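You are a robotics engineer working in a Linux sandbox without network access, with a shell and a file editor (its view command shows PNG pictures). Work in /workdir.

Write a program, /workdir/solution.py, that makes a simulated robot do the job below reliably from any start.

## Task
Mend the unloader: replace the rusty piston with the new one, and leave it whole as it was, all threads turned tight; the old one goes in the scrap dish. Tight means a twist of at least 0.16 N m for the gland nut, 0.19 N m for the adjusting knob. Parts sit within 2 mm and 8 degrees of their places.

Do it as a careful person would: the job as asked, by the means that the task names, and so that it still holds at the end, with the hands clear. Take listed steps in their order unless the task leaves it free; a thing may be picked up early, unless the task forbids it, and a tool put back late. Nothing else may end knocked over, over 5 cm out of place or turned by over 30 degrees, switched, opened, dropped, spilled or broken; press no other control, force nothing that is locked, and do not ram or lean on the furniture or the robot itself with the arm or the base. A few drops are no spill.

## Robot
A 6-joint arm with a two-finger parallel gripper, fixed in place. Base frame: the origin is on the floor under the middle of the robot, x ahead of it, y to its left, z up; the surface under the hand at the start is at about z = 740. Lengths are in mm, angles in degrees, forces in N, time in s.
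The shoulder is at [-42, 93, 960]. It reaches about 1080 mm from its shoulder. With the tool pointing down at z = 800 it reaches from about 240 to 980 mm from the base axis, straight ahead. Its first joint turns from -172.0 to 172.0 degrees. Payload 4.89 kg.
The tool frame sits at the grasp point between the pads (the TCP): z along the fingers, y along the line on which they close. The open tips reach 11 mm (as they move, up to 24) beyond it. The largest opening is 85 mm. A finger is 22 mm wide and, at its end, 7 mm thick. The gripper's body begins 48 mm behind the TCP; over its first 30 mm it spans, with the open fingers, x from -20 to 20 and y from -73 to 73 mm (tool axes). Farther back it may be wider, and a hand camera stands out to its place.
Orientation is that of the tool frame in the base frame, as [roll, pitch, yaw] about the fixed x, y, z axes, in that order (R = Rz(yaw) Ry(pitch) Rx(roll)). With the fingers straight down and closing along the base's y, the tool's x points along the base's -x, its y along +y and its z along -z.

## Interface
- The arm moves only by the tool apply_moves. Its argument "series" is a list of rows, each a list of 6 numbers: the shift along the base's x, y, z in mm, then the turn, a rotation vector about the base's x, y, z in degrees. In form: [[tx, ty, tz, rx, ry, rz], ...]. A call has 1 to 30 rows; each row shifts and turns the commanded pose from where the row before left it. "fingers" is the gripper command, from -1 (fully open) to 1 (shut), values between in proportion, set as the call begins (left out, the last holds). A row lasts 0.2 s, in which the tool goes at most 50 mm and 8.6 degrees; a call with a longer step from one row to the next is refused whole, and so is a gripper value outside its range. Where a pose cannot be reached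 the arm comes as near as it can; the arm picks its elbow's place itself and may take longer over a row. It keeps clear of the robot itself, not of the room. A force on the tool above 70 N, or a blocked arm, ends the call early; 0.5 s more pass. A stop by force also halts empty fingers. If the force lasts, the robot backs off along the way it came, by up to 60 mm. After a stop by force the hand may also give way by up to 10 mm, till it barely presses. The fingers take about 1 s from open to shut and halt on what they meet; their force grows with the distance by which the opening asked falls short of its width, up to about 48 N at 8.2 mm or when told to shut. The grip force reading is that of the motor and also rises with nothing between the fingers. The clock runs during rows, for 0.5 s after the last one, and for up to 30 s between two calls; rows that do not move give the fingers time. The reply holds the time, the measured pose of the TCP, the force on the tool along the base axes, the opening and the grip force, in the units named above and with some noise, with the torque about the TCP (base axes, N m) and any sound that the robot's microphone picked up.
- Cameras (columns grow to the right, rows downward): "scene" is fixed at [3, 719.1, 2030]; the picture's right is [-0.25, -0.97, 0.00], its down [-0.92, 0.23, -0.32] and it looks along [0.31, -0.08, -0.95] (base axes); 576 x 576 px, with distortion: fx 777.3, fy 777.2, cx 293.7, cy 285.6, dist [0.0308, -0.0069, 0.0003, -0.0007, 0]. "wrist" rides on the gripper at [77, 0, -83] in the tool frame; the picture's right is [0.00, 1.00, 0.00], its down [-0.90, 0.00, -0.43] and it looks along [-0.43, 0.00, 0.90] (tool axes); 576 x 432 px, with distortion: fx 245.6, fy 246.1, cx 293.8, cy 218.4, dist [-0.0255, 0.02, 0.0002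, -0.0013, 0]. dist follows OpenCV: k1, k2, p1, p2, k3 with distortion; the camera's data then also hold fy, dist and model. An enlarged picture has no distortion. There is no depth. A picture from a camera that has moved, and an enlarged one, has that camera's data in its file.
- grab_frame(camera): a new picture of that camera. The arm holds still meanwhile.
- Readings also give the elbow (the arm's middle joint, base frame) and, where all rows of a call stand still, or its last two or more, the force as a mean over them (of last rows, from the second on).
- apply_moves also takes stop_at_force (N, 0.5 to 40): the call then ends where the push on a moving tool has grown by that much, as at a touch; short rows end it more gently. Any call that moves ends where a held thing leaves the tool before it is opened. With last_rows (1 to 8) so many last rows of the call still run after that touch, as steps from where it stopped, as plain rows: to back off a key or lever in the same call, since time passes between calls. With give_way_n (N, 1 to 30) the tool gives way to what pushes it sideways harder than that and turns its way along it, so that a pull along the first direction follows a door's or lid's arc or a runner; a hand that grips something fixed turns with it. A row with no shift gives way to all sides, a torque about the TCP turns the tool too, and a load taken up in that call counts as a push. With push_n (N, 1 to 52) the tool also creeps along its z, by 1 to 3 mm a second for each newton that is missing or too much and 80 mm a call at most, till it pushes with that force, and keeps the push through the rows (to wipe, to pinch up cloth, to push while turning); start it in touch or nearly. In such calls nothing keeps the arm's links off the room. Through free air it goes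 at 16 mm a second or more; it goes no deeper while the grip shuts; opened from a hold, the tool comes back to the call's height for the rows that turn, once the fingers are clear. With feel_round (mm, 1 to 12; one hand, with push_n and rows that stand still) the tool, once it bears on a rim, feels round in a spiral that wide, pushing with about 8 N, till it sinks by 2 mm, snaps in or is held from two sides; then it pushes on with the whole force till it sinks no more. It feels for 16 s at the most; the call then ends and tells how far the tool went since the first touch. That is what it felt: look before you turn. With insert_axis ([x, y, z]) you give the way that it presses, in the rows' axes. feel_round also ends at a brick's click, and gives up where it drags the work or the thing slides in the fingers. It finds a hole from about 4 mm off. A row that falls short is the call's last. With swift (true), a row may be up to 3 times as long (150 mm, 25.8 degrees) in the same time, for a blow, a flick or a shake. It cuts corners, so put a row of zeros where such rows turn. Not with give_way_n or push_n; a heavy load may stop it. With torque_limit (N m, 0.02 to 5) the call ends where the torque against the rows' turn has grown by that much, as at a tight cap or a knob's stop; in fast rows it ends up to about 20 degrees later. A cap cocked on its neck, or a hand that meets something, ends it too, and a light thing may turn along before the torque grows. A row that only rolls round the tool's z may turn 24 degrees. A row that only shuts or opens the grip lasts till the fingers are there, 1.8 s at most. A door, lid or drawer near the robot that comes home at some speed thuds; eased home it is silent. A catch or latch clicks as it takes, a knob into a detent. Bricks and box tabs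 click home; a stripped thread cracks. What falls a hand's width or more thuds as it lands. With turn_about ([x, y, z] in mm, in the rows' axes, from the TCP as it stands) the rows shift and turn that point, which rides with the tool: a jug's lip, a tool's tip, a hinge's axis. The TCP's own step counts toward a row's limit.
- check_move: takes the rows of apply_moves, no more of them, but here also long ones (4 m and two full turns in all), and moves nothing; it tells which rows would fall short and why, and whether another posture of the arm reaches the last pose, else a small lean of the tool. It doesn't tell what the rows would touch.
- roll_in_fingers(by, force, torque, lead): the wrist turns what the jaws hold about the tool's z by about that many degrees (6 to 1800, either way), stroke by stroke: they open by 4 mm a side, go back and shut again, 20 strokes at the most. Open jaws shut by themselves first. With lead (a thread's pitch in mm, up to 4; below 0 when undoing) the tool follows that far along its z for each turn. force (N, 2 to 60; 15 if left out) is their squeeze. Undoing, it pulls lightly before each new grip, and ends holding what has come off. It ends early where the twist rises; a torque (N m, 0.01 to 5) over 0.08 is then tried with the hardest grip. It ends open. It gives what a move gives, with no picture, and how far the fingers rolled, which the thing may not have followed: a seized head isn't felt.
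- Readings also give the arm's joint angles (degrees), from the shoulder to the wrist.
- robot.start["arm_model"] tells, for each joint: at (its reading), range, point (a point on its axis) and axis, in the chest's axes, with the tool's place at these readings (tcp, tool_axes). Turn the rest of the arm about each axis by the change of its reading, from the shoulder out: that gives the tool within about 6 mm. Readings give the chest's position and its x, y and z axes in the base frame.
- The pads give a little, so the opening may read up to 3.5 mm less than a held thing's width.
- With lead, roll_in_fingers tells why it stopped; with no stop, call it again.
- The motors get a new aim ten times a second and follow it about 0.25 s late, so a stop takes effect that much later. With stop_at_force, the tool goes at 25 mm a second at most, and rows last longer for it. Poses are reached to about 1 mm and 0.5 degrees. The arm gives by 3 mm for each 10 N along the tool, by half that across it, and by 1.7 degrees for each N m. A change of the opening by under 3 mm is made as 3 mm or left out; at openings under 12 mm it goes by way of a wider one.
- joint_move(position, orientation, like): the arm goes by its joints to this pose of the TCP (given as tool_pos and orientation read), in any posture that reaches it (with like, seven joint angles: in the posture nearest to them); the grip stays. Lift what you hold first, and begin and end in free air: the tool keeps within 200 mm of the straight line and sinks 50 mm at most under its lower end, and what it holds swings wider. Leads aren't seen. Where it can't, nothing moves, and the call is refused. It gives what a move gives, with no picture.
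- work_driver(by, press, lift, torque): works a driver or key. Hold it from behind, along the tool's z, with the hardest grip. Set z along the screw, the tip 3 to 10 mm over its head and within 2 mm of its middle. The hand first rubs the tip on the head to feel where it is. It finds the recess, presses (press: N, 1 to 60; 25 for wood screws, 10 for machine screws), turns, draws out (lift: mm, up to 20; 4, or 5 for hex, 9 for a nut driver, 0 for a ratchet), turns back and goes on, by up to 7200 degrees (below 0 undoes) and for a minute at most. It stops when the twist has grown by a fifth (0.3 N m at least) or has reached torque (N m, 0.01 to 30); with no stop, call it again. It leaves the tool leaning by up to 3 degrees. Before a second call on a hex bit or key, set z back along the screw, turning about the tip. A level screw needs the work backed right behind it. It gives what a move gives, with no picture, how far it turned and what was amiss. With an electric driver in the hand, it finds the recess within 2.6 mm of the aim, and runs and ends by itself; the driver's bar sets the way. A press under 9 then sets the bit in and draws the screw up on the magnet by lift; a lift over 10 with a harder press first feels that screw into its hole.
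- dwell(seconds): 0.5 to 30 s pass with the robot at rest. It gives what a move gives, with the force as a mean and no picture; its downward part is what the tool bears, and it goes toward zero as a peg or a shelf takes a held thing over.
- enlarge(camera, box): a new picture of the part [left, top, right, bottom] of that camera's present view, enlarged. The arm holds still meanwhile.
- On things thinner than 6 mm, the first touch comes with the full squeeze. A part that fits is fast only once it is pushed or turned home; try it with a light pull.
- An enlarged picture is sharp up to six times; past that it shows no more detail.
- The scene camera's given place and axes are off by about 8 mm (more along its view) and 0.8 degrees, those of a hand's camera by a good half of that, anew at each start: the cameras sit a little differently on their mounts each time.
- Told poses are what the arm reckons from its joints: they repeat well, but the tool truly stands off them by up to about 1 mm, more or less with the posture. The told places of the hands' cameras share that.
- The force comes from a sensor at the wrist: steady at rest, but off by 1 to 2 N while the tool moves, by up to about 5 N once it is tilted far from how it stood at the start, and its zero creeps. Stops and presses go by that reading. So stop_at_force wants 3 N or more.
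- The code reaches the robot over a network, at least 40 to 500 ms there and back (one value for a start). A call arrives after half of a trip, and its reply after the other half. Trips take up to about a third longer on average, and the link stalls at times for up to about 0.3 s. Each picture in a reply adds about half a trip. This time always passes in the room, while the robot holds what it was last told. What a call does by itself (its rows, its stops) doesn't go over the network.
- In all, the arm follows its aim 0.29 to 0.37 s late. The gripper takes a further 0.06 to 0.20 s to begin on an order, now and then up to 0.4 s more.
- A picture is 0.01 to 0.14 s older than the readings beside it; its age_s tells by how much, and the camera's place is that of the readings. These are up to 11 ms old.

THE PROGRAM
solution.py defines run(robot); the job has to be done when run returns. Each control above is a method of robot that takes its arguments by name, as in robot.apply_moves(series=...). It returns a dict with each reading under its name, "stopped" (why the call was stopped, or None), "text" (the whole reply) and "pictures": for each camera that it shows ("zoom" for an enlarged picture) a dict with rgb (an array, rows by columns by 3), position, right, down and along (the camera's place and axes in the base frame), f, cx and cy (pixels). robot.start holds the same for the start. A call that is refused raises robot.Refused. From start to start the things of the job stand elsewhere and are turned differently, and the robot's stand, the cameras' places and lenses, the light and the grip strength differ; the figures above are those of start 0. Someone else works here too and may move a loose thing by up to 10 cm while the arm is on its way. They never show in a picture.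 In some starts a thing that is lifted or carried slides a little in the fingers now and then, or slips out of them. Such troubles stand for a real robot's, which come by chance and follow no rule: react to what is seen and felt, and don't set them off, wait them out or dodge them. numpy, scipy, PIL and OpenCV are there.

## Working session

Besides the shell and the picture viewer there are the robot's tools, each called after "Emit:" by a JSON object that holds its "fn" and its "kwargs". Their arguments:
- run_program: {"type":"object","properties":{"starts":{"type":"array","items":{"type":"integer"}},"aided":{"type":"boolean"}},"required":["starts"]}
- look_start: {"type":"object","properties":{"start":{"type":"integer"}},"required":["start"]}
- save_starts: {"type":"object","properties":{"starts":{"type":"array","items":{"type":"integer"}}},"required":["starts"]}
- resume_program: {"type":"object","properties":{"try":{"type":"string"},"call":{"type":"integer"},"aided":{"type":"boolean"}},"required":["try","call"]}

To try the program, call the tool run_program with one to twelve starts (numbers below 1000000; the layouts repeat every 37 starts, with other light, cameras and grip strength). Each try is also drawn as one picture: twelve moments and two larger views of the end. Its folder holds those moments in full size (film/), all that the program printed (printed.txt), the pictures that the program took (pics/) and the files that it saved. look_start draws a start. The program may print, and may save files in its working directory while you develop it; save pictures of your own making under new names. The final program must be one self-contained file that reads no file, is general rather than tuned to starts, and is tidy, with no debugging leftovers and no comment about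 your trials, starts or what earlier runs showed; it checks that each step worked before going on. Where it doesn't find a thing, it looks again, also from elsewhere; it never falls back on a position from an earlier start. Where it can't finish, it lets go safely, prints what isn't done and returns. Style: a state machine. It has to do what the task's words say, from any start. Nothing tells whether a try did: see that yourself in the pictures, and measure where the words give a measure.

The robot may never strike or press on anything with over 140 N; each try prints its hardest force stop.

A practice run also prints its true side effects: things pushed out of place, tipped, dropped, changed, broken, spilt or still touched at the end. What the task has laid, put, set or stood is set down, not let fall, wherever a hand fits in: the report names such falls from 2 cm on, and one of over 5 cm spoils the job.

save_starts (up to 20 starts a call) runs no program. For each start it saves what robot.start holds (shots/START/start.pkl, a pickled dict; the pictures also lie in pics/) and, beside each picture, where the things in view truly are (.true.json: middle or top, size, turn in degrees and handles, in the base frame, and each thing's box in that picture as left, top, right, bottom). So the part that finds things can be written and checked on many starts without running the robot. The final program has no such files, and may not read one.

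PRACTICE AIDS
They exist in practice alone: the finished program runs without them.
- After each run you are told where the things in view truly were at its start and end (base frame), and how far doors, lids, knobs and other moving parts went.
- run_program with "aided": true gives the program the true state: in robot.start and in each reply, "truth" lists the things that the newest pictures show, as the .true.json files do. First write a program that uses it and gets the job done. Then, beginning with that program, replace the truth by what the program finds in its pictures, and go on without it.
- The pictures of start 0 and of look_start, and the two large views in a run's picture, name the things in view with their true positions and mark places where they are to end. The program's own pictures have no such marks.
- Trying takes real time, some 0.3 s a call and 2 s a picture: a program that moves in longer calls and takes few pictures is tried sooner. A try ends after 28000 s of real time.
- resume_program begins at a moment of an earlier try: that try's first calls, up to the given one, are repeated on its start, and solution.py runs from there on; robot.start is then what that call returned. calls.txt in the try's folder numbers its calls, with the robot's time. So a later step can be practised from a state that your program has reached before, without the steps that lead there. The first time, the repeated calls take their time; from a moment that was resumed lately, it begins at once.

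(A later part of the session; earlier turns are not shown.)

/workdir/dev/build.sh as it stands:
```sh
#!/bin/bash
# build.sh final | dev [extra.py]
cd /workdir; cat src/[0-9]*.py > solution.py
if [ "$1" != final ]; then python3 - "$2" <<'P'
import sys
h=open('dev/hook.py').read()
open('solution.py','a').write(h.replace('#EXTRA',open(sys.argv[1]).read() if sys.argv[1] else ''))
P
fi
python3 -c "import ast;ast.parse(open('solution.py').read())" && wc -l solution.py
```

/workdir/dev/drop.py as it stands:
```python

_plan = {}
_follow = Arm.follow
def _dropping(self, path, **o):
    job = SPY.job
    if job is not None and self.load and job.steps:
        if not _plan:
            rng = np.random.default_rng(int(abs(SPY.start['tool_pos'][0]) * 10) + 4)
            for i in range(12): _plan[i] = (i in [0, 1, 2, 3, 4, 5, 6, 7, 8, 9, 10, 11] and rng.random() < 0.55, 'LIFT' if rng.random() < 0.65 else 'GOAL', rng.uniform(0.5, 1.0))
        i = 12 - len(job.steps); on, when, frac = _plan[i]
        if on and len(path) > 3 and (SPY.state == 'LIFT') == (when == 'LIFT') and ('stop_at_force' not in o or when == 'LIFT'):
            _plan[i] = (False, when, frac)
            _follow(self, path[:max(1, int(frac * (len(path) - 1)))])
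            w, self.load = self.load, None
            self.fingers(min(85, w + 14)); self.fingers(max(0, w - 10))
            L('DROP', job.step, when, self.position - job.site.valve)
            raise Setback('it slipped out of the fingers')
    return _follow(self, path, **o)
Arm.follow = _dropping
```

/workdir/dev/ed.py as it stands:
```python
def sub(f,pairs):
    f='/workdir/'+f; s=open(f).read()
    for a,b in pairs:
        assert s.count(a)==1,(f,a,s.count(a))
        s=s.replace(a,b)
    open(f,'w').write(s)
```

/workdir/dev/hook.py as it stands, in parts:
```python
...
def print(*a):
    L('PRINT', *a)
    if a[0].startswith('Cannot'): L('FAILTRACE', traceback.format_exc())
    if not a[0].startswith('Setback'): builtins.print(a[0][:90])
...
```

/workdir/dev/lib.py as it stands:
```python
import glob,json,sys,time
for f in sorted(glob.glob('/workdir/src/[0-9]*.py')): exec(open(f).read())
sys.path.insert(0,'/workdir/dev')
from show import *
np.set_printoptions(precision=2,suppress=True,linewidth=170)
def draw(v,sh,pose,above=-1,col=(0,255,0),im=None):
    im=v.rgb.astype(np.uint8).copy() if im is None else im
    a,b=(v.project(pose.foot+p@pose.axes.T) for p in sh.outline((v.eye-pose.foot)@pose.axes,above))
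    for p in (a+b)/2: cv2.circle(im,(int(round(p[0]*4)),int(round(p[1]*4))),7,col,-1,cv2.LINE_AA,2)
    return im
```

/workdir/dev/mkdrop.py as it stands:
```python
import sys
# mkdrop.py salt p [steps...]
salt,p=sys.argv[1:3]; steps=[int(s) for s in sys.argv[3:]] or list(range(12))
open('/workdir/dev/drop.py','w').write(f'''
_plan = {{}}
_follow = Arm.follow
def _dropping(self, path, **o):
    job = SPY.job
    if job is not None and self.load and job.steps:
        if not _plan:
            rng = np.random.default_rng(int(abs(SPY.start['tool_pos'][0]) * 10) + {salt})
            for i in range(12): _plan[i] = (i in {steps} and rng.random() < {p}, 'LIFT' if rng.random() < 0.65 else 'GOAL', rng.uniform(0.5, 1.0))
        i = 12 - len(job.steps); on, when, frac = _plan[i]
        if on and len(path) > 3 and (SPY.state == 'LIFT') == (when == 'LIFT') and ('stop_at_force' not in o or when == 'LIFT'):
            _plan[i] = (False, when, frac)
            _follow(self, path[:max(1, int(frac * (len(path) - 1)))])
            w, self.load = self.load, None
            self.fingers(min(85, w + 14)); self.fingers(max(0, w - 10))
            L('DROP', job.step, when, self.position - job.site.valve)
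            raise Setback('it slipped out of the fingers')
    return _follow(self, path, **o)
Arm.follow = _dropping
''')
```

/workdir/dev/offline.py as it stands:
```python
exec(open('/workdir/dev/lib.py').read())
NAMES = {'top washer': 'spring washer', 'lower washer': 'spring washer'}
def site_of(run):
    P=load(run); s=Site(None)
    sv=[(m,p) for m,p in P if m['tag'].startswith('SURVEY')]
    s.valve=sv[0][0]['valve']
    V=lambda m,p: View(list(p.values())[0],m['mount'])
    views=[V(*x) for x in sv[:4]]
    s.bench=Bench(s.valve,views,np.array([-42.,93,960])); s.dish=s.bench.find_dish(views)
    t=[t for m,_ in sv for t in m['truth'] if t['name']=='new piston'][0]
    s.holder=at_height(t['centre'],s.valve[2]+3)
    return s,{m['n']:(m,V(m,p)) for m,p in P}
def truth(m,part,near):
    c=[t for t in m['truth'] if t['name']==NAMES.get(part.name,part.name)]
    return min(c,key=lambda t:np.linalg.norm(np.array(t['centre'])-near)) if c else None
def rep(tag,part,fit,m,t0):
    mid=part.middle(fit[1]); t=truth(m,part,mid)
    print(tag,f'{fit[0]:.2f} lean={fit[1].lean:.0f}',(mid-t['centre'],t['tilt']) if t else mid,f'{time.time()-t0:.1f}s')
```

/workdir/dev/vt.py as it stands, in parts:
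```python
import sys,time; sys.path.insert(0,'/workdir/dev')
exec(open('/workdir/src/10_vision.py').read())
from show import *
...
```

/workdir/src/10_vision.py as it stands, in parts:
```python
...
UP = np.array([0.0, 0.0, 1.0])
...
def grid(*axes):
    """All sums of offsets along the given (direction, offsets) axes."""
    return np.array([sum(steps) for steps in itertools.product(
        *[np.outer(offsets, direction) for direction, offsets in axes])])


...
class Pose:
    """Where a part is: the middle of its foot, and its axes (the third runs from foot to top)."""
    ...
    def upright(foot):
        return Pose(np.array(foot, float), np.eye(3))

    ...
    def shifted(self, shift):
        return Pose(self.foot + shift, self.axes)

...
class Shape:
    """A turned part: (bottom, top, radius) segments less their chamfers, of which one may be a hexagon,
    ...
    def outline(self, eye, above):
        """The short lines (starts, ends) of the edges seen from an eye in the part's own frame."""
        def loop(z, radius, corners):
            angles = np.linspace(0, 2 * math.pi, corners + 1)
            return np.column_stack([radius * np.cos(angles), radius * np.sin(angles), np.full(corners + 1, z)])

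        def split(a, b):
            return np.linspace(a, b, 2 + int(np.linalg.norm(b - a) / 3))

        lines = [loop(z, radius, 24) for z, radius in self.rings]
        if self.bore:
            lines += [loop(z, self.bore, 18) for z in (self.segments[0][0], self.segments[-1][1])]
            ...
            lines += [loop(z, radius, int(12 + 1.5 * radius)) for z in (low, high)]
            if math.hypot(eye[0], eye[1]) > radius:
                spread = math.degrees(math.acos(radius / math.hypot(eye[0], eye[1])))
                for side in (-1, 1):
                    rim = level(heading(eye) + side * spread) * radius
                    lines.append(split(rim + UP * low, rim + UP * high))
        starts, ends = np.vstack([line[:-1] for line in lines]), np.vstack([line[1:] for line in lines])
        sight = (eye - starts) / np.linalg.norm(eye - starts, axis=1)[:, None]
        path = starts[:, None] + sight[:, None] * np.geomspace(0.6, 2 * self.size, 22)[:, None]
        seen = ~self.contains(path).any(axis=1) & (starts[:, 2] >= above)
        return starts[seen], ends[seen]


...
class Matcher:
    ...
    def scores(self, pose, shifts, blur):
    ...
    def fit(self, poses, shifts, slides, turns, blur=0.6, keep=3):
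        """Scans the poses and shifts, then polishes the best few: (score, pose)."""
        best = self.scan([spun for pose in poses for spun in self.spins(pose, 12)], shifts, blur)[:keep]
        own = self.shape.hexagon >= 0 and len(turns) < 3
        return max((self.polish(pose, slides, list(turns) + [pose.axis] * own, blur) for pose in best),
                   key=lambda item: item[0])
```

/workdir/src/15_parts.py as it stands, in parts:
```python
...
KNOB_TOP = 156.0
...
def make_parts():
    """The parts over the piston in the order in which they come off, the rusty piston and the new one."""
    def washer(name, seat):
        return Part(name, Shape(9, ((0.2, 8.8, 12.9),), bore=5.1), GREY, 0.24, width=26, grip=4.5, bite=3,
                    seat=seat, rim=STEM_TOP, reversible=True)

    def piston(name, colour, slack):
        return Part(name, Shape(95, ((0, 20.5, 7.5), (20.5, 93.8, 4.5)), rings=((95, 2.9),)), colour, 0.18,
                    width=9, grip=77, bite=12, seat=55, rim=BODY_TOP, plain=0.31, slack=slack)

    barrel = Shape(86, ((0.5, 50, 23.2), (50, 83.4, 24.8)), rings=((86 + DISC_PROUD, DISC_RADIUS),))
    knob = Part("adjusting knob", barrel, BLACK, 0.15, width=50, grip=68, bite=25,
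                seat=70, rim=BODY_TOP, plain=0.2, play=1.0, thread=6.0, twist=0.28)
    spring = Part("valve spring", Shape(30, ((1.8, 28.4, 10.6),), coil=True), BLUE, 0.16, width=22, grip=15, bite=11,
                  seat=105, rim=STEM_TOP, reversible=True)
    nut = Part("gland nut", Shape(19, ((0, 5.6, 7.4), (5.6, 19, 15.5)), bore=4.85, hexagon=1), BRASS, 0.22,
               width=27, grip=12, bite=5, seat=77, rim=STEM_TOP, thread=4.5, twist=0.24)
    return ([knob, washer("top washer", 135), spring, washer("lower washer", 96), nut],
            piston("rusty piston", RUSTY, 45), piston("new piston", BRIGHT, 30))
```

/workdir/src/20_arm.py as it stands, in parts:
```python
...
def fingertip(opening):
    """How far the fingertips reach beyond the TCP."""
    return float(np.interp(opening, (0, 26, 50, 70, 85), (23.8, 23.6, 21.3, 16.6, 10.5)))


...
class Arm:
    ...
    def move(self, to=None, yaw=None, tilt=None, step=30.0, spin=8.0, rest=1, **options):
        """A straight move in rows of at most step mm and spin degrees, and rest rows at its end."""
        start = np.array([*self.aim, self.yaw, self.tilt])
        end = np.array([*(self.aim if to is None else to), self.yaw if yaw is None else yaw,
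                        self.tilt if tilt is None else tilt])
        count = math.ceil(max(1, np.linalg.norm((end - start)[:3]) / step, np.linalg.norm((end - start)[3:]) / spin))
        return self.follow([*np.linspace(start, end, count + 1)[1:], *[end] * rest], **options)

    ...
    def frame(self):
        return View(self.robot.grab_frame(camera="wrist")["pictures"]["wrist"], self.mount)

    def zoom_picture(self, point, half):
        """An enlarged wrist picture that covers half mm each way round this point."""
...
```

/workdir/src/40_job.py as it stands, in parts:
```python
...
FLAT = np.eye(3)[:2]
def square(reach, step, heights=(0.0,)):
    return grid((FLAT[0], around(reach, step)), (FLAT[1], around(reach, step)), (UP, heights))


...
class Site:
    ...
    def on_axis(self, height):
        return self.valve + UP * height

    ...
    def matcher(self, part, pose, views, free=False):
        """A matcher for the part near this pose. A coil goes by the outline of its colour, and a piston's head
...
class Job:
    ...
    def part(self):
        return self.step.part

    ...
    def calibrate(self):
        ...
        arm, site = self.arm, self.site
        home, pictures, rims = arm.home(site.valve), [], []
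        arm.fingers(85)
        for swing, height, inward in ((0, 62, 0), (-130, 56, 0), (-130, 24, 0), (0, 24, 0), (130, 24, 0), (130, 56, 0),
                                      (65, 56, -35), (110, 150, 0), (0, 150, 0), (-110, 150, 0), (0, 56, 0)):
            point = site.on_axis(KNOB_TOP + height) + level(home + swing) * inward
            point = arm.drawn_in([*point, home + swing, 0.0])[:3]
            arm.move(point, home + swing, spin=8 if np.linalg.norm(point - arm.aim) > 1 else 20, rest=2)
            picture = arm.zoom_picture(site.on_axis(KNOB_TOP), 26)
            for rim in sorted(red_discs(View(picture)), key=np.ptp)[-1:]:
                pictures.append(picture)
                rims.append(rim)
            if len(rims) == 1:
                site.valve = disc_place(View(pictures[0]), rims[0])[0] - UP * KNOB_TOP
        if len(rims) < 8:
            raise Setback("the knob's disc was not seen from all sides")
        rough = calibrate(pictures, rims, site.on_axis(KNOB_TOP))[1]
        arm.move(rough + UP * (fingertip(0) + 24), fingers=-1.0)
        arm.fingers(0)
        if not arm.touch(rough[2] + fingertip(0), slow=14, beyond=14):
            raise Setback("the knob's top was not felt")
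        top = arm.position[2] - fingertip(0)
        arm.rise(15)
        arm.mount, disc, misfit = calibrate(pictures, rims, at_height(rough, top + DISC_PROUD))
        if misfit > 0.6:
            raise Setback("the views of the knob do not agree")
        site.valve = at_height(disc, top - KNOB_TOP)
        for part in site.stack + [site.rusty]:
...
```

```bash
cd /workdir && grep -n "" runs/034_start129/log.txt | sed -n 1,75p | cut -c1-170 | grep -v "n=1[0-9] \|n=[5-9] " | head -70; grep -h "^CAL" runs/034*/log.txt
```

```text
1:== FIND_VALVE park the adjusting knob n=0 t=0
3:== CALIBRATE park the adjusting knob n=3 t=2.8
4:  4 5.2 n=2 p=[397.6, 594.6, 1100.4] o=[179.8, 0.2, -119.4] F=[-0.1, -0.1, -0.5] T=0.0 w=85.2 g=0.1 
7:  9 15.2 n=4 p=[446.6, 671.6, 934.6] o=[-180.0, 0.1, 110.3] F=[0.2, -0.28, -0.48] T=0.01 w=85.2 g=0.1 
10:  15 23.9 n=4 p=[446.6, 671.4, 966.6] o=[179.8, 0.1, 10.2] F=[0.05, -0.28, -0.44] T=-0.01 w=85.2 g=0.0 
16:  27 43.4 n=2 p=[455.2, 679.8, 959.1] o=[179.9, 0.1, -119.7] F=[0.2, -1.0, -0.2] T=0.01 w=85.2 g=0.0 
17:  28 45.9 n=2 p=[455.1, 679.8, 958.7] o=[179.9, 0.1, -119.7] F=[-0.33, -0.82, -0.23] T=0.0 w=0.0 g=33.0 
18:  29 47.4 n=3 p=[455.4, 679.8, 949.2] o=[179.9, 0.1, -119.7] F=[-0.3, -0.2, -0.6] T=0.0 w=0.0 g=33.8 
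19:  30 53.2 n=24 p=[455.4, 680.0, 920.2] o=[179.9, 0.1, -119.7] F=[0.7, -0.6, -0.3] T=0.01 w=0.0 g=34.2 
20:PRINT Setback in CALIBRATE: the knob's top was not felt.
21:  31 54.7 n=2 p=[455.0, 679.5, 940.0] o=[179.9, 0.1, -119.7] F=[0.5, -0.5, 0.2] T=0.0 w=0.0 g=34.1 
22:== FIND_VALVE park the adjusting knob n=31 t=54.7
24:  34 60.0 n=4 p=[462.8, 528.5, 1099.6] o=[179.8, 0.1, -127.0] F=[-0.2, -0.1, 0.0] T=-0.01 w=0.0 g=33.9 
25:== CALIBRATE park the adjusting knob n=36 t=60.0
26:  37 62.4 n=2 p=[462.5, 528.6, 1099.8] o=[179.8, 0.1, -127.0] F=[-0.3, 0.1, -0.3] T=0.0 w=53.9 g=0.1 
29:  42 72.5 n=4 p=[447.5, 672.3, 933.6] o=[-179.9, 0.0, 110.2] F=[0.18, -0.37, -0.37] T=0.01 w=84.9 g=0.0 
32:  48 81.1 n=4 p=[447.3, 672.4, 965.8] o=[179.9, 0.1, 10.0] F=[-0.3, -0.78, -0.2] T=-0.01 w=84.9 g=0.0 
38:  60 100.6 n=2 p=[455.7, 680.0, 958.5] o=[179.9, 0.2, -119.8] F=[0.4, -1.5, -0.2] T=0.0 w=84.9 g=0.1 
39:  61 103.1 n=2 p=[455.9, 680.2, 958.0] o=[-180.0, -0.1, -119.8] F=[-0.24, -0.91, -0.35] T=0.0 w=0.0 g=33.9 
40:  62 104.7 n=3 p=[455.9, 680.1, 947.9] o=[-180.0, -0.1, -119.8] F=[-0.3, -0.6, 0.0] T=0.01 w=0.0 g=34.0 
41:  63 110.4 n=24 p=[455.9, 680.1, 920.1] o=[-180.0, 0.0, -119.8] F=[0.2, -0.4, 1.7] T=0.02 w=0.0 g=33.9 
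42:PRINT Setback in CALIBRATE: the knob's top was not felt.
43:  64 111.8 n=2 p=[456.1, 679.9, 939.1] o=[-180.0, -0.1, -119.8] F=[-0.1, -0.2, -0.1] T=-0.01 w=0.0 g=34.5 
44:== FIND_VALVE park the adjusting knob n=64 t=111.8
46:  67 117.0 n=4 p=[462.9, 529.6, 1099.9] o=[-179.7, 0.2, -127.0] F=[-0.5, -0.8, -0.8] T=0.0 w=0.0 g=33.9 
47:== CALIBRATE park the adjusting knob n=69 t=117.0
48:  70 119.3 n=2 p=[462.8, 529.6, 1100.1] o=[180.0, 0.0, -127.2] F=[-0.3, -0.6, -0.5] T=0.01 w=62.9 g=0.1 
51:  75 129.5 n=4 p=[448.0, 672.6, 934.1] o=[-180.0, 0.0, 110.2] F=[-0.2, -0.68, -0.25] T=0.03 w=85.2 g=0.1 
54:  81 138.3 n=4 p=[448.2, 672.5, 966.1] o=[-179.7, -0.1, 10.1] F=[-0.47, -0.71, -0.26] T=0.0 w=85.2 g=0.1 
60:  93 157.8 n=2 p=[456.0, 681.3, 958.3] o=[-180.0, -0.3, -119.9] F=[-0.3, -0.5, -0.2] T=0.02 w=85.2 g=0.0 
61:  94 160.3 n=2 p=[455.9, 681.3, 958.4] o=[-180.0, -0.3, -119.9] F=[-0.31, -0.8, -0.24] T=0.02 w=0.0 g=35.4 
62:  95 161.9 n=3 p=[455.8, 681.0, 948.4] o=[-180.0, -0.3, -119.9] F=[-0.3, -0.4, -0.4] T=0.02 w=0.0 g=34.8 
63:  96 167.9 n=24 p=[456.1, 681.0, 920.4] o=[-180.0, -0.3, -119.9] F=[-0.7, -1.2, 1.1] T=0.01 w=0.0 g=33.6 stopped in row 24: FORCE
64:  97 169.2 n=2 p=[456.2, 681.0, 934.9] o=[-180.0, -0.3, -119.9] F=[-0.2, -0.7, -0.5] T=-0.01 w=0.0 g=36.0 
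65:CAL [455.1 680.6 740.6] [-2.36, 4.26, 14.48, -0.1, -0.21, -0.27]
66:== SURVEY park the adjusting knob n=97 t=169.2
67:  98 172.1 n=2 p=[456.2, 681.0, 935.4] o=[-180.0, -0.3, -119.9] F=[-0.07, -0.88, -0.87] T=-0.01 w=85.2 g=0.0 
73:DISH (array([319.1, 550.6, 740.6]), 72) [([319.0, 550.0, 744.0], -107.0)]
74:  109 193.2 n=2 p=[440.7, 654.6, 1000.4] o=[179.8, -0.2, -120.1] F=[-0.4, -0.7, -0.1] T=0.02 w=85.2 g=0.1 
CAL [454.8 729.9 740.4] [1.93, 0.56, 1.39, -0.15, 0.07, -0.24]
CAL [455.2 679.5 739.9] [2.99, 0.67, 0.04, 0.32, 0.8, 0.02]
CAL [ 680.9 -504.3  739.4] [2.96, 0.58, -2.47, 0.01, 0.14, 0.04]
CAL [ 729.8 -554.7  740.1] [1.09, -3.12, -1.51, 0.17, 0.17, 0.2]
CAL [ 630.1 -504.6  740.4] [2.24, 0.8, 4.42, -0.06, 0.17, -0.25]
CAL [455.2 779.6 740.5] [-0.19, -1.08, 4.63, 0.39, -0.15, -0.29]
CAL [ 730.4 -505.1  740.4] [1.87, 0.93, -2.65, -0.14, 0.3, 0.03]
CAL [455.4 779.7 740.6] [6.86, -1.72, 3.48, -0.44, -0.16, -0.14]
CAL [ 680.2 -504.6  740.4] [1.58, 0.41, 9.79, 0.05, -0.25, -0.19]
CAL [ 730.  -505.4  740.6] [4.98, -0.7, 4.66, 0.06, 0.28, 0.3]
CAL [ 729.5 -555.1  741.4] [0.02, 0.45, -3.45, 0.66, -0.3, 0.32]
CAL [455.1 680.6 740.6] [-2.36, 4.26, 14.48, -0.1, -0.21, -0.27]
```

```bash
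cd /workdir && python3 - <<'E'
exec(open('dev/ed.py').read())
sub('src/40_job.py',[
('arm.move(rough + UP * (fingertip(0) + 24), fingers=-1.0)','arm.move(rough + UP * (fingertip(0) + 34), fingers=-1.0)'),
('slow=14, beyond=14):','slow=20, beyond=32):'),
('picture = arm.zoom_picture(site.on_axis(KNOB_TOP), 26)','picture = arm.zoom_picture(site.on_axis(KNOB_TOP), 28)'),
])
E
cat > /tmp/sp.py <<'E'
exec(open('/workdir/dev/offline.py').read())
ims=[]
for run,n in (('034_start117',375),('032_start83',145),('032_start86',413),('034_start124',415)):
    s,P=site_of(run); m,v=P[n]; part=s.stack[2]
    t=truth(m,part,np.array(m['p']))
    pose=Pose.upright(np.array(t['centre'])-UP*15)
    mt=s.matcher(part,pose,[v],free=True)
    zs=np.arange(-34,8,2.0)
    print(run,np.round(mt.scores(pose,np.outer(zs,UP),0.6),2))
    ims.append(np.vstack([cv2.resize(draw(v,part.shape,pose),(380,285)),cv2.resize(draw(v,part.shape,pose.shifted(-UP*24),im=(mt.views[0].rgb*8).astype(np.uint8)),(380,285))]))
from PIL import Image
Image.fromarray(np.hstack(ims)).save('/tmp/sp.png')
E
python3 /tmp/sp.py
```

```text
034_start117 [-0.01 -0.01 -0.    0.04  0.09  0.06  0.02  0.01  0.02  0.02  0.02  0.02  0.03  0.02  0.01  0.02  0.1   0.14  0.09  0.03  0.02]
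032_start83 [-0.03 -0.04 -0.05  0.02  0.07 -0.02 -0.06 -0.05 -0.04 -0.04 -0.04 -0.04 -0.05 -0.07 -0.08 -0.08  0.02  0.09 -0.01 -0.06 -0.05]
032_start86 [ 0.01 -0.    0.    0.07  0.14  0.07  0.03  0.03  0.04  0.05  0.05  0.04  0.04  0.04  0.03  0.02  0.16  0.13  0.1   0.05  0.03]
034_start124 [-0.    0.    0.02  0.08  0.16  0.19  0.11  0.06  0.05  0.05  0.05  0.05  0.04  0.04  0.04  0.04  0.07  0.27  0.24  0.11  0.05]
```

View /tmp/sp.png

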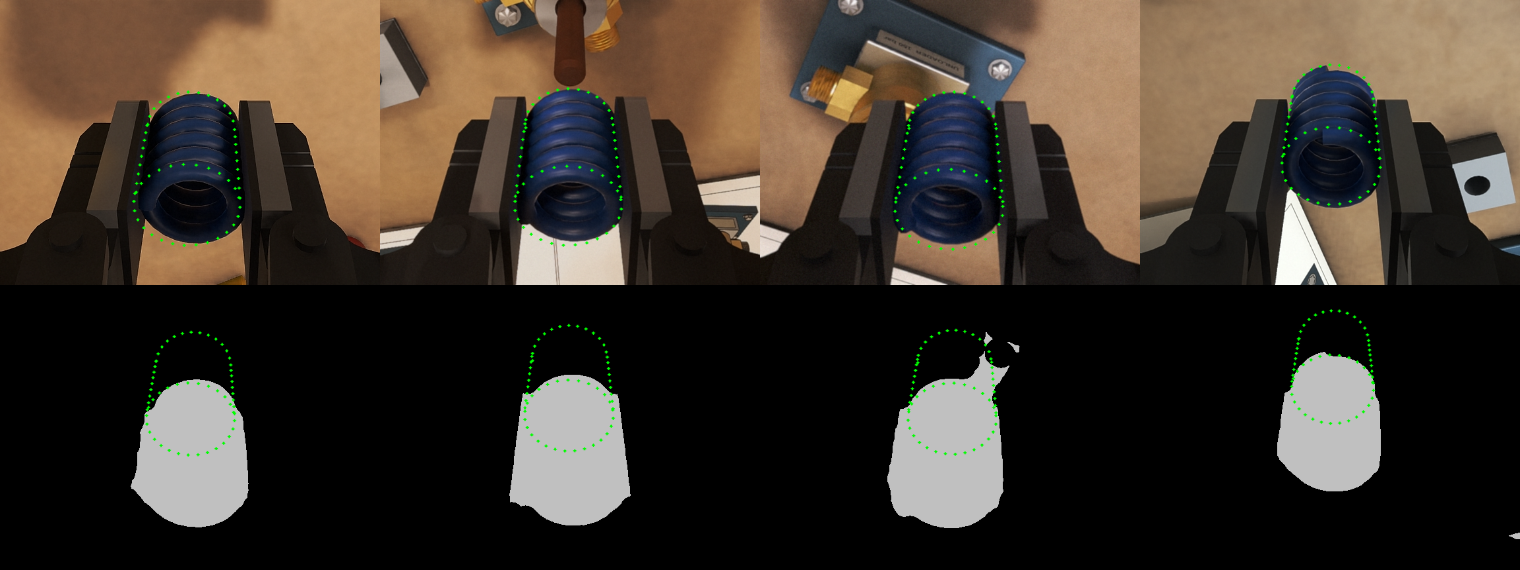

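```bash
cd /workdir && cp src/10_vision.py /tmp/10_old.py && python3 - <<'E'
exec(open('dev/ed.py').read())
sub('src/10_vision.py',[
('''        """The short lines (starts, ends) of the edges seen from an eye in the part's own frame."""
''','''        """The short lines (starts, ends) of the edges seen from an eye in the part's own frame.
        Of a coil, only its silhouette counts."""
'''),
('''        path = starts[:, None] + sight[:, None] * np.geomspace(0.6, 2 * self.size, 22)[:, None]
''','''        depths = np.geomspace(0.6, 2 * self.size, 22)
        path = starts[:, None] + sight[:, None] * (np.append(depths, -depths) if self.coil else depths)[:, None]
'''),
])
E
cat > /tmp/sp2.py <<'E'
import re,os
exec(open('/workdir/dev/offline.py').read())
if sys.argv[1]=='old':
    ns={}; exec(open('/tmp/10_old.py').read(),ns); Shape.outline=ns['Shape'].outline
out=[]
for d in sorted(glob.glob('/workdir/runs/03[1-4]_start*')+glob.glob('/workdir/runs/028_start*')):
    run=os.path.basename(d)
    if not os.path.exists(d+'/pics.pkl'): continue
    try: s,P=site_of(run)
    except Exception as e: print('skip',run,e); continue
    part=s.stack[2]
    for l in open(d+'/log.txt'):
        mm=re.match(r'(HELD|SEE) (\d+) valve spring',l)
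        if not mm: continue
        m,v=P[int(mm[2])]; t=truth(m,part,np.array(m['p']))
        if t is None or t['tilt']>3 or m['tag'].startswith('SEARCH'): continue
        pose=Pose.upright(np.array(t['centre'])-UP*15); mt=s.matcher(part,pose,[v],free=True)
        if mm[1]=='HELD':
            ax=Rotation.from_euler('xyz',m['o'],degrees=True).as_matrix()
            sc,p=mt.fit([pose],grid((UP,np.arange(-31,6,.5))),[UP,ax[:,1]],[])
            f=mt.fit([pose],grid((UP,np.arange(-31,-12,.5))),[UP,ax[:,1]],[])[0]
            out.append(('H',sc,*(p.foot-pose.foot),f))
        elif 'True' in l:
            sc,p=mt.fit([pose],square(8,.7),FLAT,[]); out.append(('S',sc,*(p.foot-pose.foot),0))
for k in 'HS':
    a=np.array([o[1:] for o in out if o[0]==k])
    print(sys.argv[1],k,len(a),'score',np.percentile(a[:,0],[0,5,50,100]),'xy',np.percentile(np.hypot(a[:,1],a[:,2]),[50,95,100]),'z',np.percentile(a[:,3],[0,5,50,95,100]),'false',np.percentile(a[:,4],[50,95,100]), 'ratio', np.max(a[:,4]/a[:,0]))
E
(python3 /tmp/sp2.py old > /tmp/o1 &  python3 /tmp/sp2.py new > /tmp/o2; wait); cat /tmp/o1 /tmp/o2; grep -h "^SEE .* valve spring" runs/0[23]*/log.txt | awk '{print $5,$6}' | sort | uniq -c | awk '{printf "%s:%s×%s ",$2,$3,$1}'
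```

```text
old H 117 score [0.11 0.17 0.24 0.36] xy [0.45 1.25 1.89] z [-26.43  -1.45   0.1    1.64   3.58] false [0.13 0.16 0.19] ratio 1.0
old S 117 score [0.28 0.31 0.41 0.45] xy [0.71 1.67 2.44] z [0. 0. 0. 0. 0.] false [0. 0. 0.] ratio 0.0
new H 117 score [0.16 0.22 0.3  0.46] xy [0.48 1.54 1.89] z [-1.52 -1.06  0.15  1.63  3.52] false [0.09 0.22 0.41] ratio 1.0021000445159791
new S 117 score [0.36 0.39 0.51 0.58] xy [0.75 1.69 2.44] z [0. 0. 0. 0. 0.] false [0. 0. 0.] ratio 0.0
False:0.00×132 False:0.05×3 False:0.06×3 False:0.07×2 False:0.08×1 False:0.09×10 False:0.10×1 False:0.11×1 False:0.14×1 False:0.22×1 True:0.14×1 True:0.15×2 True:0.16×1 True:0.17×3 True:0.18×1 True:0.19×6 True:0.20×6 True:0.21×2 True:0.22×2 True:0.23×1 True:0.24×4 True:0.25×1 True:0.28×2 True:0.29×2 True:0.31×2 True:0.32×1 True:0.33×7 True:0.34×10 True:0.35×26 True:0.36×27 True:0.37×29 True:0.38×34 True:0.39×18 True:0.40×4 True:0.41×16 True:0.42×24 True:0.43×40 True:0.44×49 True:0.45×21 True:0.46×5 True:0.47×2 
```

```bash
cd /workdir && grep "^SEE .* valve spring" runs/02[4-9]*/log.txt runs/03*/log.txt | awk '$6>0.08 && $6<0.3' | cut -c6-150
```

```text
027_start3/log.txt:SEE 435 valve spring False 0.14 mid=[ 619.  -366.4  751.7] lean=89 err=[-6.  -9.4  0.7] tilt=90
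029_start13/log.txt:SEE 155 valve spring True 0.21 mid=[ 429.5 -532.5  756.4] lean=55 err=[0.5 1.5 5.4] tilt=90
029_start7/log.txt:SEE 155 valve spring True 0.21 mid=[432.9 545.8 756.2] lean=55 err=[-2.1  0.8  5.2] tilt=90
029_start7/log.txt:SEE 160 valve spring True 0.23 mid=[437.  543.8 756.2] lean=55 err=[ 2.  -1.2  5.2] tilt=90
```

```bash
cd /workdir && sed -i 's/coil=True), BLUE, 0.16,/coil=True), BLUE, 0.19,/' src/15_parts.py && python3 dev/mkdrop.py 11 0.35 && bash dev/build.sh dev dev/drop.py && awk 'length>120' src/*.py | wc -l
```

```text
1815 solution.py
0
```

Emit:
{"fn": "run_program", "kwargs": {"starts": [129,113,116,120,123,127,128,130], "aided": true}}

```text
start 129: the program ran to its end; ended at 1350 s after 581 calls; force stops 0; side effects: none; picture: runs/035_start129/film.png
truly, at the start (base frame, mm): new piston middle [495.0, 545.0, 790.0], turned -90.0 degrees; adjusting knob middle [455.0, 680.0, 853.0], turned -90.0 degrees; scrap top [319.0, 550.0, 744.0], turned -107.0 degrees; scrap dish middle [319.0, 550.0, 752.0], turned -107.0 degrees; swivel castor middle [389.0, 336.0, 790.0], turned -90.0 degrees; green nozzle middle [341.0, 339.0, 757.0], turned -90.0 degrees; yellow nozzle middle [341.0, 293.0, 757.0], turned -90.0 degrees; height spacer middle [389.0, 293.0, 764.0], turned -90.0 degrees
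truly, at the end (base frame, mm): adjusting knob middle [455.0, 680.0, 853.0], turned -71.0 degrees; rusty piston middle [318.0, 548.0, 750.0], turned -14.0 degrees; scrap top [319.0, 550.0, 744.0], turned -107.0 degrees; scrap dish middle [319.0, 550.0, 752.0], turned -107.0 degrees; swivel castor middle [389.0, 336.0, 790.0], turned -90.0 degrees; green nozzle middle [341.0, 339.0, 757.0], turned -90.0 degrees; yellow nozzle middle [341.0, 293.0, 757.0], turned -90.0 degrees
truly, parts that move: service kit box right side turns from 90 (shut) to 0 (open) degrees: 0 at the start, 0 to 0 on the way, 0 at the end; service kit box right back ear turns from 90 (shut) to 0 (open) degrees: 0 at the start, 0 to 0 on the way, 0 at the end
The unloader is mended.

start 113: the program ran to its end; ended at 1231 s after 574 calls; force stops 0; side effects: none; picture: runs/035_start113/film.png
truly, at the start (base frame, mm): new piston middle [495.0, 595.0, 790.0], turned -90.0 degrees; adjusting knob middle [455.0, 730.0, 853.0], turned -90.0 degrees; scrap top [474.0, 496.0, 744.0], turned -149.0 degrees; quick coupler middle [389.0, 251.0, 775.0], turned -90.0 degrees; quick coupler middle [389.0, 297.0, 775.0], turned -90.0 degrees; jet strainer middle [341.0, 251.0, 756.0], turned -90.0 degrees; swivel castor middle [389.0, 386.0, 790.0], turned -90.0 degrees; jet strainer middle [341.0, 297.0, 756.0], turned -90.0 degrees; height spacer middle [389.0, 343.0, 764.0], turned -90.0 degrees; spray bar middle [522.0, 195.0, 777.0], turned -90.0 degrees; yellow nozzle middle [341.0, 343.0, 757.0], turned -90.0 degrees; green nozzle middle [341.0, 389.0, 757.0], turned -90.0 degrees; broom leaflet middle [704.0, 195.0, 873.0], turned -90.0 degrees; scrap dish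 middle [474.0, 496.0, 752.0], turned -149.0 degrees
truly, at the end (base frame, mm): adjusting knob middle [455.0, 730.0, 853.0], turned 165.0 degrees; rusty piston middle [473.0, 497.0, 750.0], turned 111.0 degrees; scrap top [475.0, 497.0, 744.0], turned -149.0 degrees; swivel castor middle [389.0, 386.0, 790.0], turned -90.0 degrees; scrap dish middle [475.0, 497.0, 752.0], turned -149.0 degrees; height spacer middle [389.0, 343.0, 764.0], turned -90.0 degrees; green nozzle middle [341.0, 389.0, 757.0], turned -90.0 degrees; quick coupler middle [389.0, 297.0, 775.0], turned -90.0 degrees; yellow nozzle middle [341.0, 343.0, 757.0], turned -90.0 degrees; quick coupler middle [389.0, 251.0, 775.0], turned -90.0 degrees; jet strainer middle [341.0, 297.0, 756.0], turned -90.0 degrees; jet strainer middle [341.0, 251.0, 756.0], turned -90.0 degrees; spray bar middle [522.0, 195.0, 777.0], turned -90.0 degrees; broom leaflet middle [704.0, 195.0, 873.0], turned -90.0 degrees
The unloader is mended.

start 116: the program ran to its end; ended at 3129 s after 1362 calls; force stops 0; side effects: ul knob on the floor; picture: runs/035_start116/film.png
truly, at the start (base frame, mm): new piston middle [495.0, -595.0, 790.0], turned 180.0 degrees; adjusting knob middle [630.0, -555.0, 853.0], turned 180.0 degrees; scrap top [442.0, -467.0, 744.0], turned -142.0 degrees; swivel castor middle [286.0, -489.0, 790.0], turned -180.0 degrees; quick coupler middle [197.0, -489.0, 775.0], turned -180.0 degrees; height spacer middle [243.0, -489.0, 764.0], turned -180.0 degrees; green nozzle middle [289.0, -441.0, 757.0], turned -180.0 degrees; yellow nozzle middle [243.0, -441.0, 757.0], turned -180.0 degrees; quick coupler middle [151.0, -489.0, 775.0], turned 180.0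 degrees; jet strainer middle [197.0, -441.0, 756.0], turned 180.0 degrees; jet strainer middle [151.0, -441.0, 756.0], turned 180.0 degrees; scrap dish middle [442.0, -467.0, 752.0], turned -142.0 degrees; spray bar middle [95.0, -622.0, 777.0], turned -180.0 degrees; broom leaflet middle [95.0, -804.0, 873.0], turned 180.0 degrees; valve leaflet middle [579.0, -770.0, 873.0], turned 170.0 degrees
truly, at the end (base frame, mm): new piston middle [630.0, -555.0, 843.0], turned -149.0 degrees; spring washer middle [630.0, -555.0, 841.0], turned 45.0 degrees; valve spring middle [630.0, -555.0, 860.0], turned -149.0 degrees; spring washer middle [630.0, -555.0, 880.0], turned 174.0 degrees; gland nut middle [630.0, -555.0, 827.0], turned 53.0 degrees; rusty piston middle [442.0, -467.0, 750.0], turned -52.0 degrees; scrap top [442.0, -467.0, 744.0], turned -142.0 degrees; scrap dish middle [442.0, -467.0, 752.0], turned -142.0 degrees; swivel castor middle [286.0, -489.0, 790.0], turned -180.0 degrees; green nozzle middle [289.0, -441.0, 757.0], turned -180.0 degrees; yellow nozzle middle [243.0, -441.0, 757.0], turned -180.0 degrees; height spacer middle [243.0, -489.0, 764.0], turned -180.0 degrees; quick coupler middle [197.0, -489.0, 775.0], turned -180.0 degrees; jet strainer middle [197.0, -441.0, 756.0], turned 180.0 degrees; valve leaflet middle [579.0, -770.0, 873.0], turned 170.0 degrees; quick coupler middle [151.0, -489.0, 775.0], turned 180.0 degrees
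truly, parts that move: service kit box right front ear turns from 90 (shut) to 0 (open) degrees: -0 at the start, -0 to -0 on the way, -0 at the end; service kit box right side turns from 90 (shut) to 0 (open) degrees: 0 at the start, 0 to 0 on the way, 0 at the end; service kit box right lid wing turns from 90 (shut) to 0 (open) degrees: 0 at the start, 0 to 0 on the way, 0 at the end; service kit box front wall turns from 90 (shut) to 0 (open) degrees: -0 at the start, -0 to -0 on the way, -0 at the end; service kit box wall top turns from 90 (shut) to 0 (open) degrees: -0 at the start, -0 to -0 on the way, -0 at the end; service kit box inner wall turns from 90 (shut) to 0 (open) degrees: 0 at the start, 0 to 0 on the way, 0 at the end; service kit box right back ear turns from 90 (shut) to 0 (open) degrees: 0 at the start, 0 to 0 on the way, 0 at the end
Cannot go on: the adjusting knob was not found.
Not done: fit the adjusting knob.

start 120: the program ran to its end; ended at 2762 s after 1107 calls; force stops 0; side effects: none; picture: runs/035_start120/film.png
truly, at the start (base frame, mm): new piston middle [672.0, 170.0, 790.0], turned -45.0 degrees; adjusting knob middle [548.0, 237.0, 853.0], turned -45.0 degrees; scrap top [743.0, 111.0, 744.0], turned 24.0 degrees; swivel castor middle [745.0, -53.0, 790.0], turned -45.0 degrees; green nozzle middle [709.0, -85.0, 757.0], turned -45.0 degrees; yellow nozzle middle [741.0, -117.0, 757.0], turned -45.0 degrees; jet strainer middle [774.0, -150.0, 756.0], turned -45.0 degrees; quick coupler middle [808.0, -116.0, 775.0], turned -45.0 degrees; height spacer middle [775.0, -83.0, 764.0], turned -45.0 degrees; jet strainer middle [806.0, -182.0, 756.0], turned -45.0 degrees; quick coupler middle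 [840.0, -149.0, 775.0], turned -45.0 degrees
truly, at the end (base frame, mm): new piston middle [360.0, 217.0, 746.0], turned -58.0 degrees; spring washer middle [384.0, 289.0, 744.0], turned -29.0 degrees; valve spring middle [480.0, 397.0, 755.0], turned -12.0 degrees; spring washer middle [432.0, 349.0, 744.0], turned -28.0 degrees; gland nut middle [552.0, 61.0, 749.0], turned -83.0 degrees; adjusting knob middle [445.0, 133.0, 783.0], turned -46.0 degrees; rusty piston middle [745.0, 113.0, 750.0], turned 124.0 degrees; scrap top [743.0, 111.0, 744.0], turned 24.0 degrees; grease tin middle [233.0, 438.0, 749.0], turned -45.0 degrees; nozzle pack middle [311.0, 516.0, 749.0], turned 45.0 degrees
truly, parts that move: service kit box right side turns from 90 (shut) to 0 (open) degrees: 0 at the start, 0 to 0 on the way, 0 at the end; service kit box right back ear turns from 90 (shut) to 0 (open) degrees: 0 at the start, 0 to 0 on the way, 0 at the end; service kit box right lid wing turns from 90 (shut) to 0 (open) degrees: 0 at the start, 0 to 0 on the way, 0 at the end; service kit box back wall turns from 90 (shut) to 0 (open) degrees: -0 at the start, -0 to -0 on the way, -0 at the end; service kit box lid turns from 90 (shut) to 0 (open) degrees: -0 at the start, -0 to -0 on the way, -0 at the end
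Cannot go on: the new piston was not found.
Not done: fit the new piston; fit the gland nut; fit the lower washer; fit the valve sprin

start 123: the program ran to its end; ended at 1333 s after 641 calls; force stops 0; side effects: none; picture: runs/035_start123/film.png
truly, at the start (base frame, mm): new piston middle [545.0, -545.0, 790.0], turned 180.0 degrees; adjusting knob middle [680.0, -505.0, 853.0], turned 180.0 degrees; scrap top [508.0, -367.0, 744.0], turned -78.0 degrees
truly, at the end (base frame, mm): adjusting knob middle [680.0, -505.0, 853.0], turned -42.0 degrees; rusty piston middle [506.0, -361.0, 750.0], turned -166.0 degrees; scrap top [508.0, -367.0, 744.0], turned -78.0 degrees; scrap dish middle [508.0, -367.0, 752.0], turned -78.0 degrees; swivel castor middle [336.0, -439.0, 790.0], turned -180.0 degrees; green nozzle middle [339.0, -391.0, 757.0], turned -180.0 degrees; yellow nozzle middle [293.0, -391.0, 757.0], turned -180.0 degrees; height spacer middle [293.0, -439.0, 764.0], turned -180.0 degrees; quick coupler middle [247.0, -439.0, 775.0], turned -180.0 degrees; jet strainer middle [247.0, -391.0, 756.0], turned 180.0 degrees; quick coupler middle [201.0, -439.0, 775.0], turned 180.0 degrees
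truly, parts that move: service kit box right front ear turns from 90 (shut) to 0 (open) degrees: -0 at the start, -0 to -0 on the way, -0 at the end; service kit box right side turns from 90 (shut) to 0 (open) degrees: 0 at the start, 0 to 0 on the way, 0 at the end; service kit box right back ear turns from 90 (shut) to 0 (open) degrees: 0 at the start, 0 to 0 on the way, 0 at the end
The unloader is mended.

start 127: the program ran to its end; ended at 1627 s after 755 calls; force stops 0; side effects: none; picture: runs/035_start127/film.png
truly, at the start (base frame, mm): new piston middle [495.0, 595.0, 790.0], turned -90.0 degrees; adjusting knob middle [455.0, 730.0, 853.0], turned -90.0 degrees; scrap top [312.0, 702.0, 744.0], turned 84.0 degrees; swivel castor middle [389.0, 386.0, 790.0], turned -90.0 degrees; green nozzle middle [341.0, 389.0, 757.0], turned -90.0 degrees; quick coupler middle [389.0, 297.0, 775.0], turned -90.0 degrees; height spacer middle [389.0, 343.0, 764.0], turned -90.0 degrees; yellow nozzle middle [341.0, 343.0, 757.0], turned -90.0 degrees; jet strainer middle [341.0, 297.0, 756.0], turned -90.0 degrees; quick coupler middle [389.0, 251.0, 775.0], turned -90.0 degrees; jet strainer middle [341.0, 251.0, 756.0], turned -90.0 degrees; spray bar middle [522.0, 195.0, 777.0], turned -90.0 degrees; scrap dish middle [312.0, 702.0, 752.0], turned 84.0 degrees
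truly, at the end (base frame, mm): adjusting knob middle [455.0, 730.0, 853.0], turned 171.0 degrees; rusty piston middle [313.0, 701.0, 750.0], turned -2.0 degrees; scrap top [312.0, 702.0, 744.0], turned 84.0 degrees; swivel castor middle [389.0, 386.0, 790.0], turned -90.0 degrees; scrap dish middle [312.0, 702.0, 752.0], turned 84.0 degrees; green nozzle middle [341.0, 389.0, 757.0], turned -90.0 degrees; yellow nozzle middle [341.0, 343.0, 757.0], turned -90.0 degrees; height spacer middle [389.0, 343.0, 764.0], turned -90.0 degrees
The unloader is mended.

start 128: the program ran to its end; ended at 1467 s after 710 calls; force stops 0; side effects: none; picture: runs/035_start128/film.png
truly, at the start (base frame, mm): new piston middle [545.0, -545.0, 790.0], turned 180.0 degrees; adjusting knob middle [680.0, -505.0, 853.0], turned 180.0 degrees; scrap top [494.0, -442.0, 744.0], turned 36.0 degrees; swivel castor middle [336.0, -439.0, 790.0], turned -180.0 degrees; quick coupler middle [247.0, -439.0, 775.0], turned -180.0 degrees; height spacer middle [293.0, -439.0, 764.0], turned -180.0 degrees; quick coupler middle [201.0, -439.0, 775.0], turned 180.0 degrees; green nozzle middle [339.0, -391.0, 757.0], turned -180.0 degrees; yellow nozzle middle [293.0, -391.0, 757.0], turned -180.0 degrees; jet strainer middle [247.0, -391.0, 756.0], turned 180.0 degrees; jet strainer middle [201.0, -391.0, 756.0], turned 180.0 degrees; spray bar middle [145.0, -572.0, 777.0], turned -180.0 degrees; scrap dish middle [494.0, -442.0, 752.0], turned 36.0 degrees; broom leaflet middle [145.0, -754.0, 873.0], turned 180.0 degrees
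truly, at the end (base frame, mm): adjusting knob middle [680.0, -505.0, 853.0], turned -42.0 degrees; rusty piston middle [492.0, -444.0, 750.0], turned -49.0 degrees; scrap top [494.0, -442.0, 744.0], turned 36.0 degrees; swivel castor middle [336.0, -439.0, 790.0], turned -180.0 degrees; scrap dish middle [494.0, -442.0, 752.0], turned 36.0 degrees; green nozzle middle [339.0, -391.0, 757.0], turned -180.0 degrees; height spacer middle [293.0, -439.0, 764.0], turned -180.0 degrees; yellow nozzle middle [293.0, -391.0, 757.0], turned -180.0 degrees; quick coupler middle [247.0, -439.0, 775.0], turned -180.0 degrees; jet strainer middle [247.0, -391.0, 756.0], turned 180.0 degrees; quick coupler middle [201.0, -439.0, 775.0], turned 180.0 degrees; valve leaflet middle [708.0, -713.0, 873.0], turned -174.0 degrees
truly, parts that move: service kit box right front ear turns from 90 (shut) to 0 (open) degrees: -0 at the start, -0 to -0 on the way, -0 at the end; service kit box right side turns from 90 (shut) to 0 (open) degrees: 0 at the start, 0 to 0 on the way, 0 at the end
The unloader is mended.

start 130: the program ran to its end; ended at 1420 s after 650 calls; force stops 0; side effects: ul worn was dropped, not set down; picture: runs/035_start130/film.png
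truly, at the start (base frame, mm): new piston middle [495.0, 595.0, 790.0], turned -90.0 degrees; adjusting knob middle [455.0, 730.0, 853.0], turned -90.0 degrees; scrap top [447.0, 513.0, 744.0], turned -176.0 degrees; green nozzle middle [341.0, 389.0, 757.0], turned -90.0 degrees
truly, at the end (base frame, mm): adjusting knob middle [455.0, 730.0, 853.0], turned 164.0 degrees; rusty piston middle [446.0, 510.0, 750.0], turned -84.0 degrees; scrap top [446.0, 513.0, 744.0], turned -176.0 degrees; swivel castor middle [389.0, 386.0, 790.0], turned -90.0 degrees; scrap dish middle [446.0, 513.0, 752.0], turned -176.0 degrees; green nozzle middle [341.0, 389.0, 757.0], turned -90.0 degrees; height spacer middle [389.0, 343.0, 764.0], turned -90.0 degrees; quick coupler middle [389.0, 297.0, 775.0], turned -90.0 degrees; yellow nozzle middle [341.0, 343.0, 757.0], turned -90.0 degrees; jet strainer middle [341.0, 297.0, 756.0], turned -90.0 degrees; quick coupler middle [389.0, 251.0, 775.0], turned -90.0 degrees; jet strainer middle [341.0, 251.0, 756.0], turned -90.0 degrees; spray bar middle [522.0, 195.0, 777.0], turned -90.0 degrees
The unloader is mended.
```

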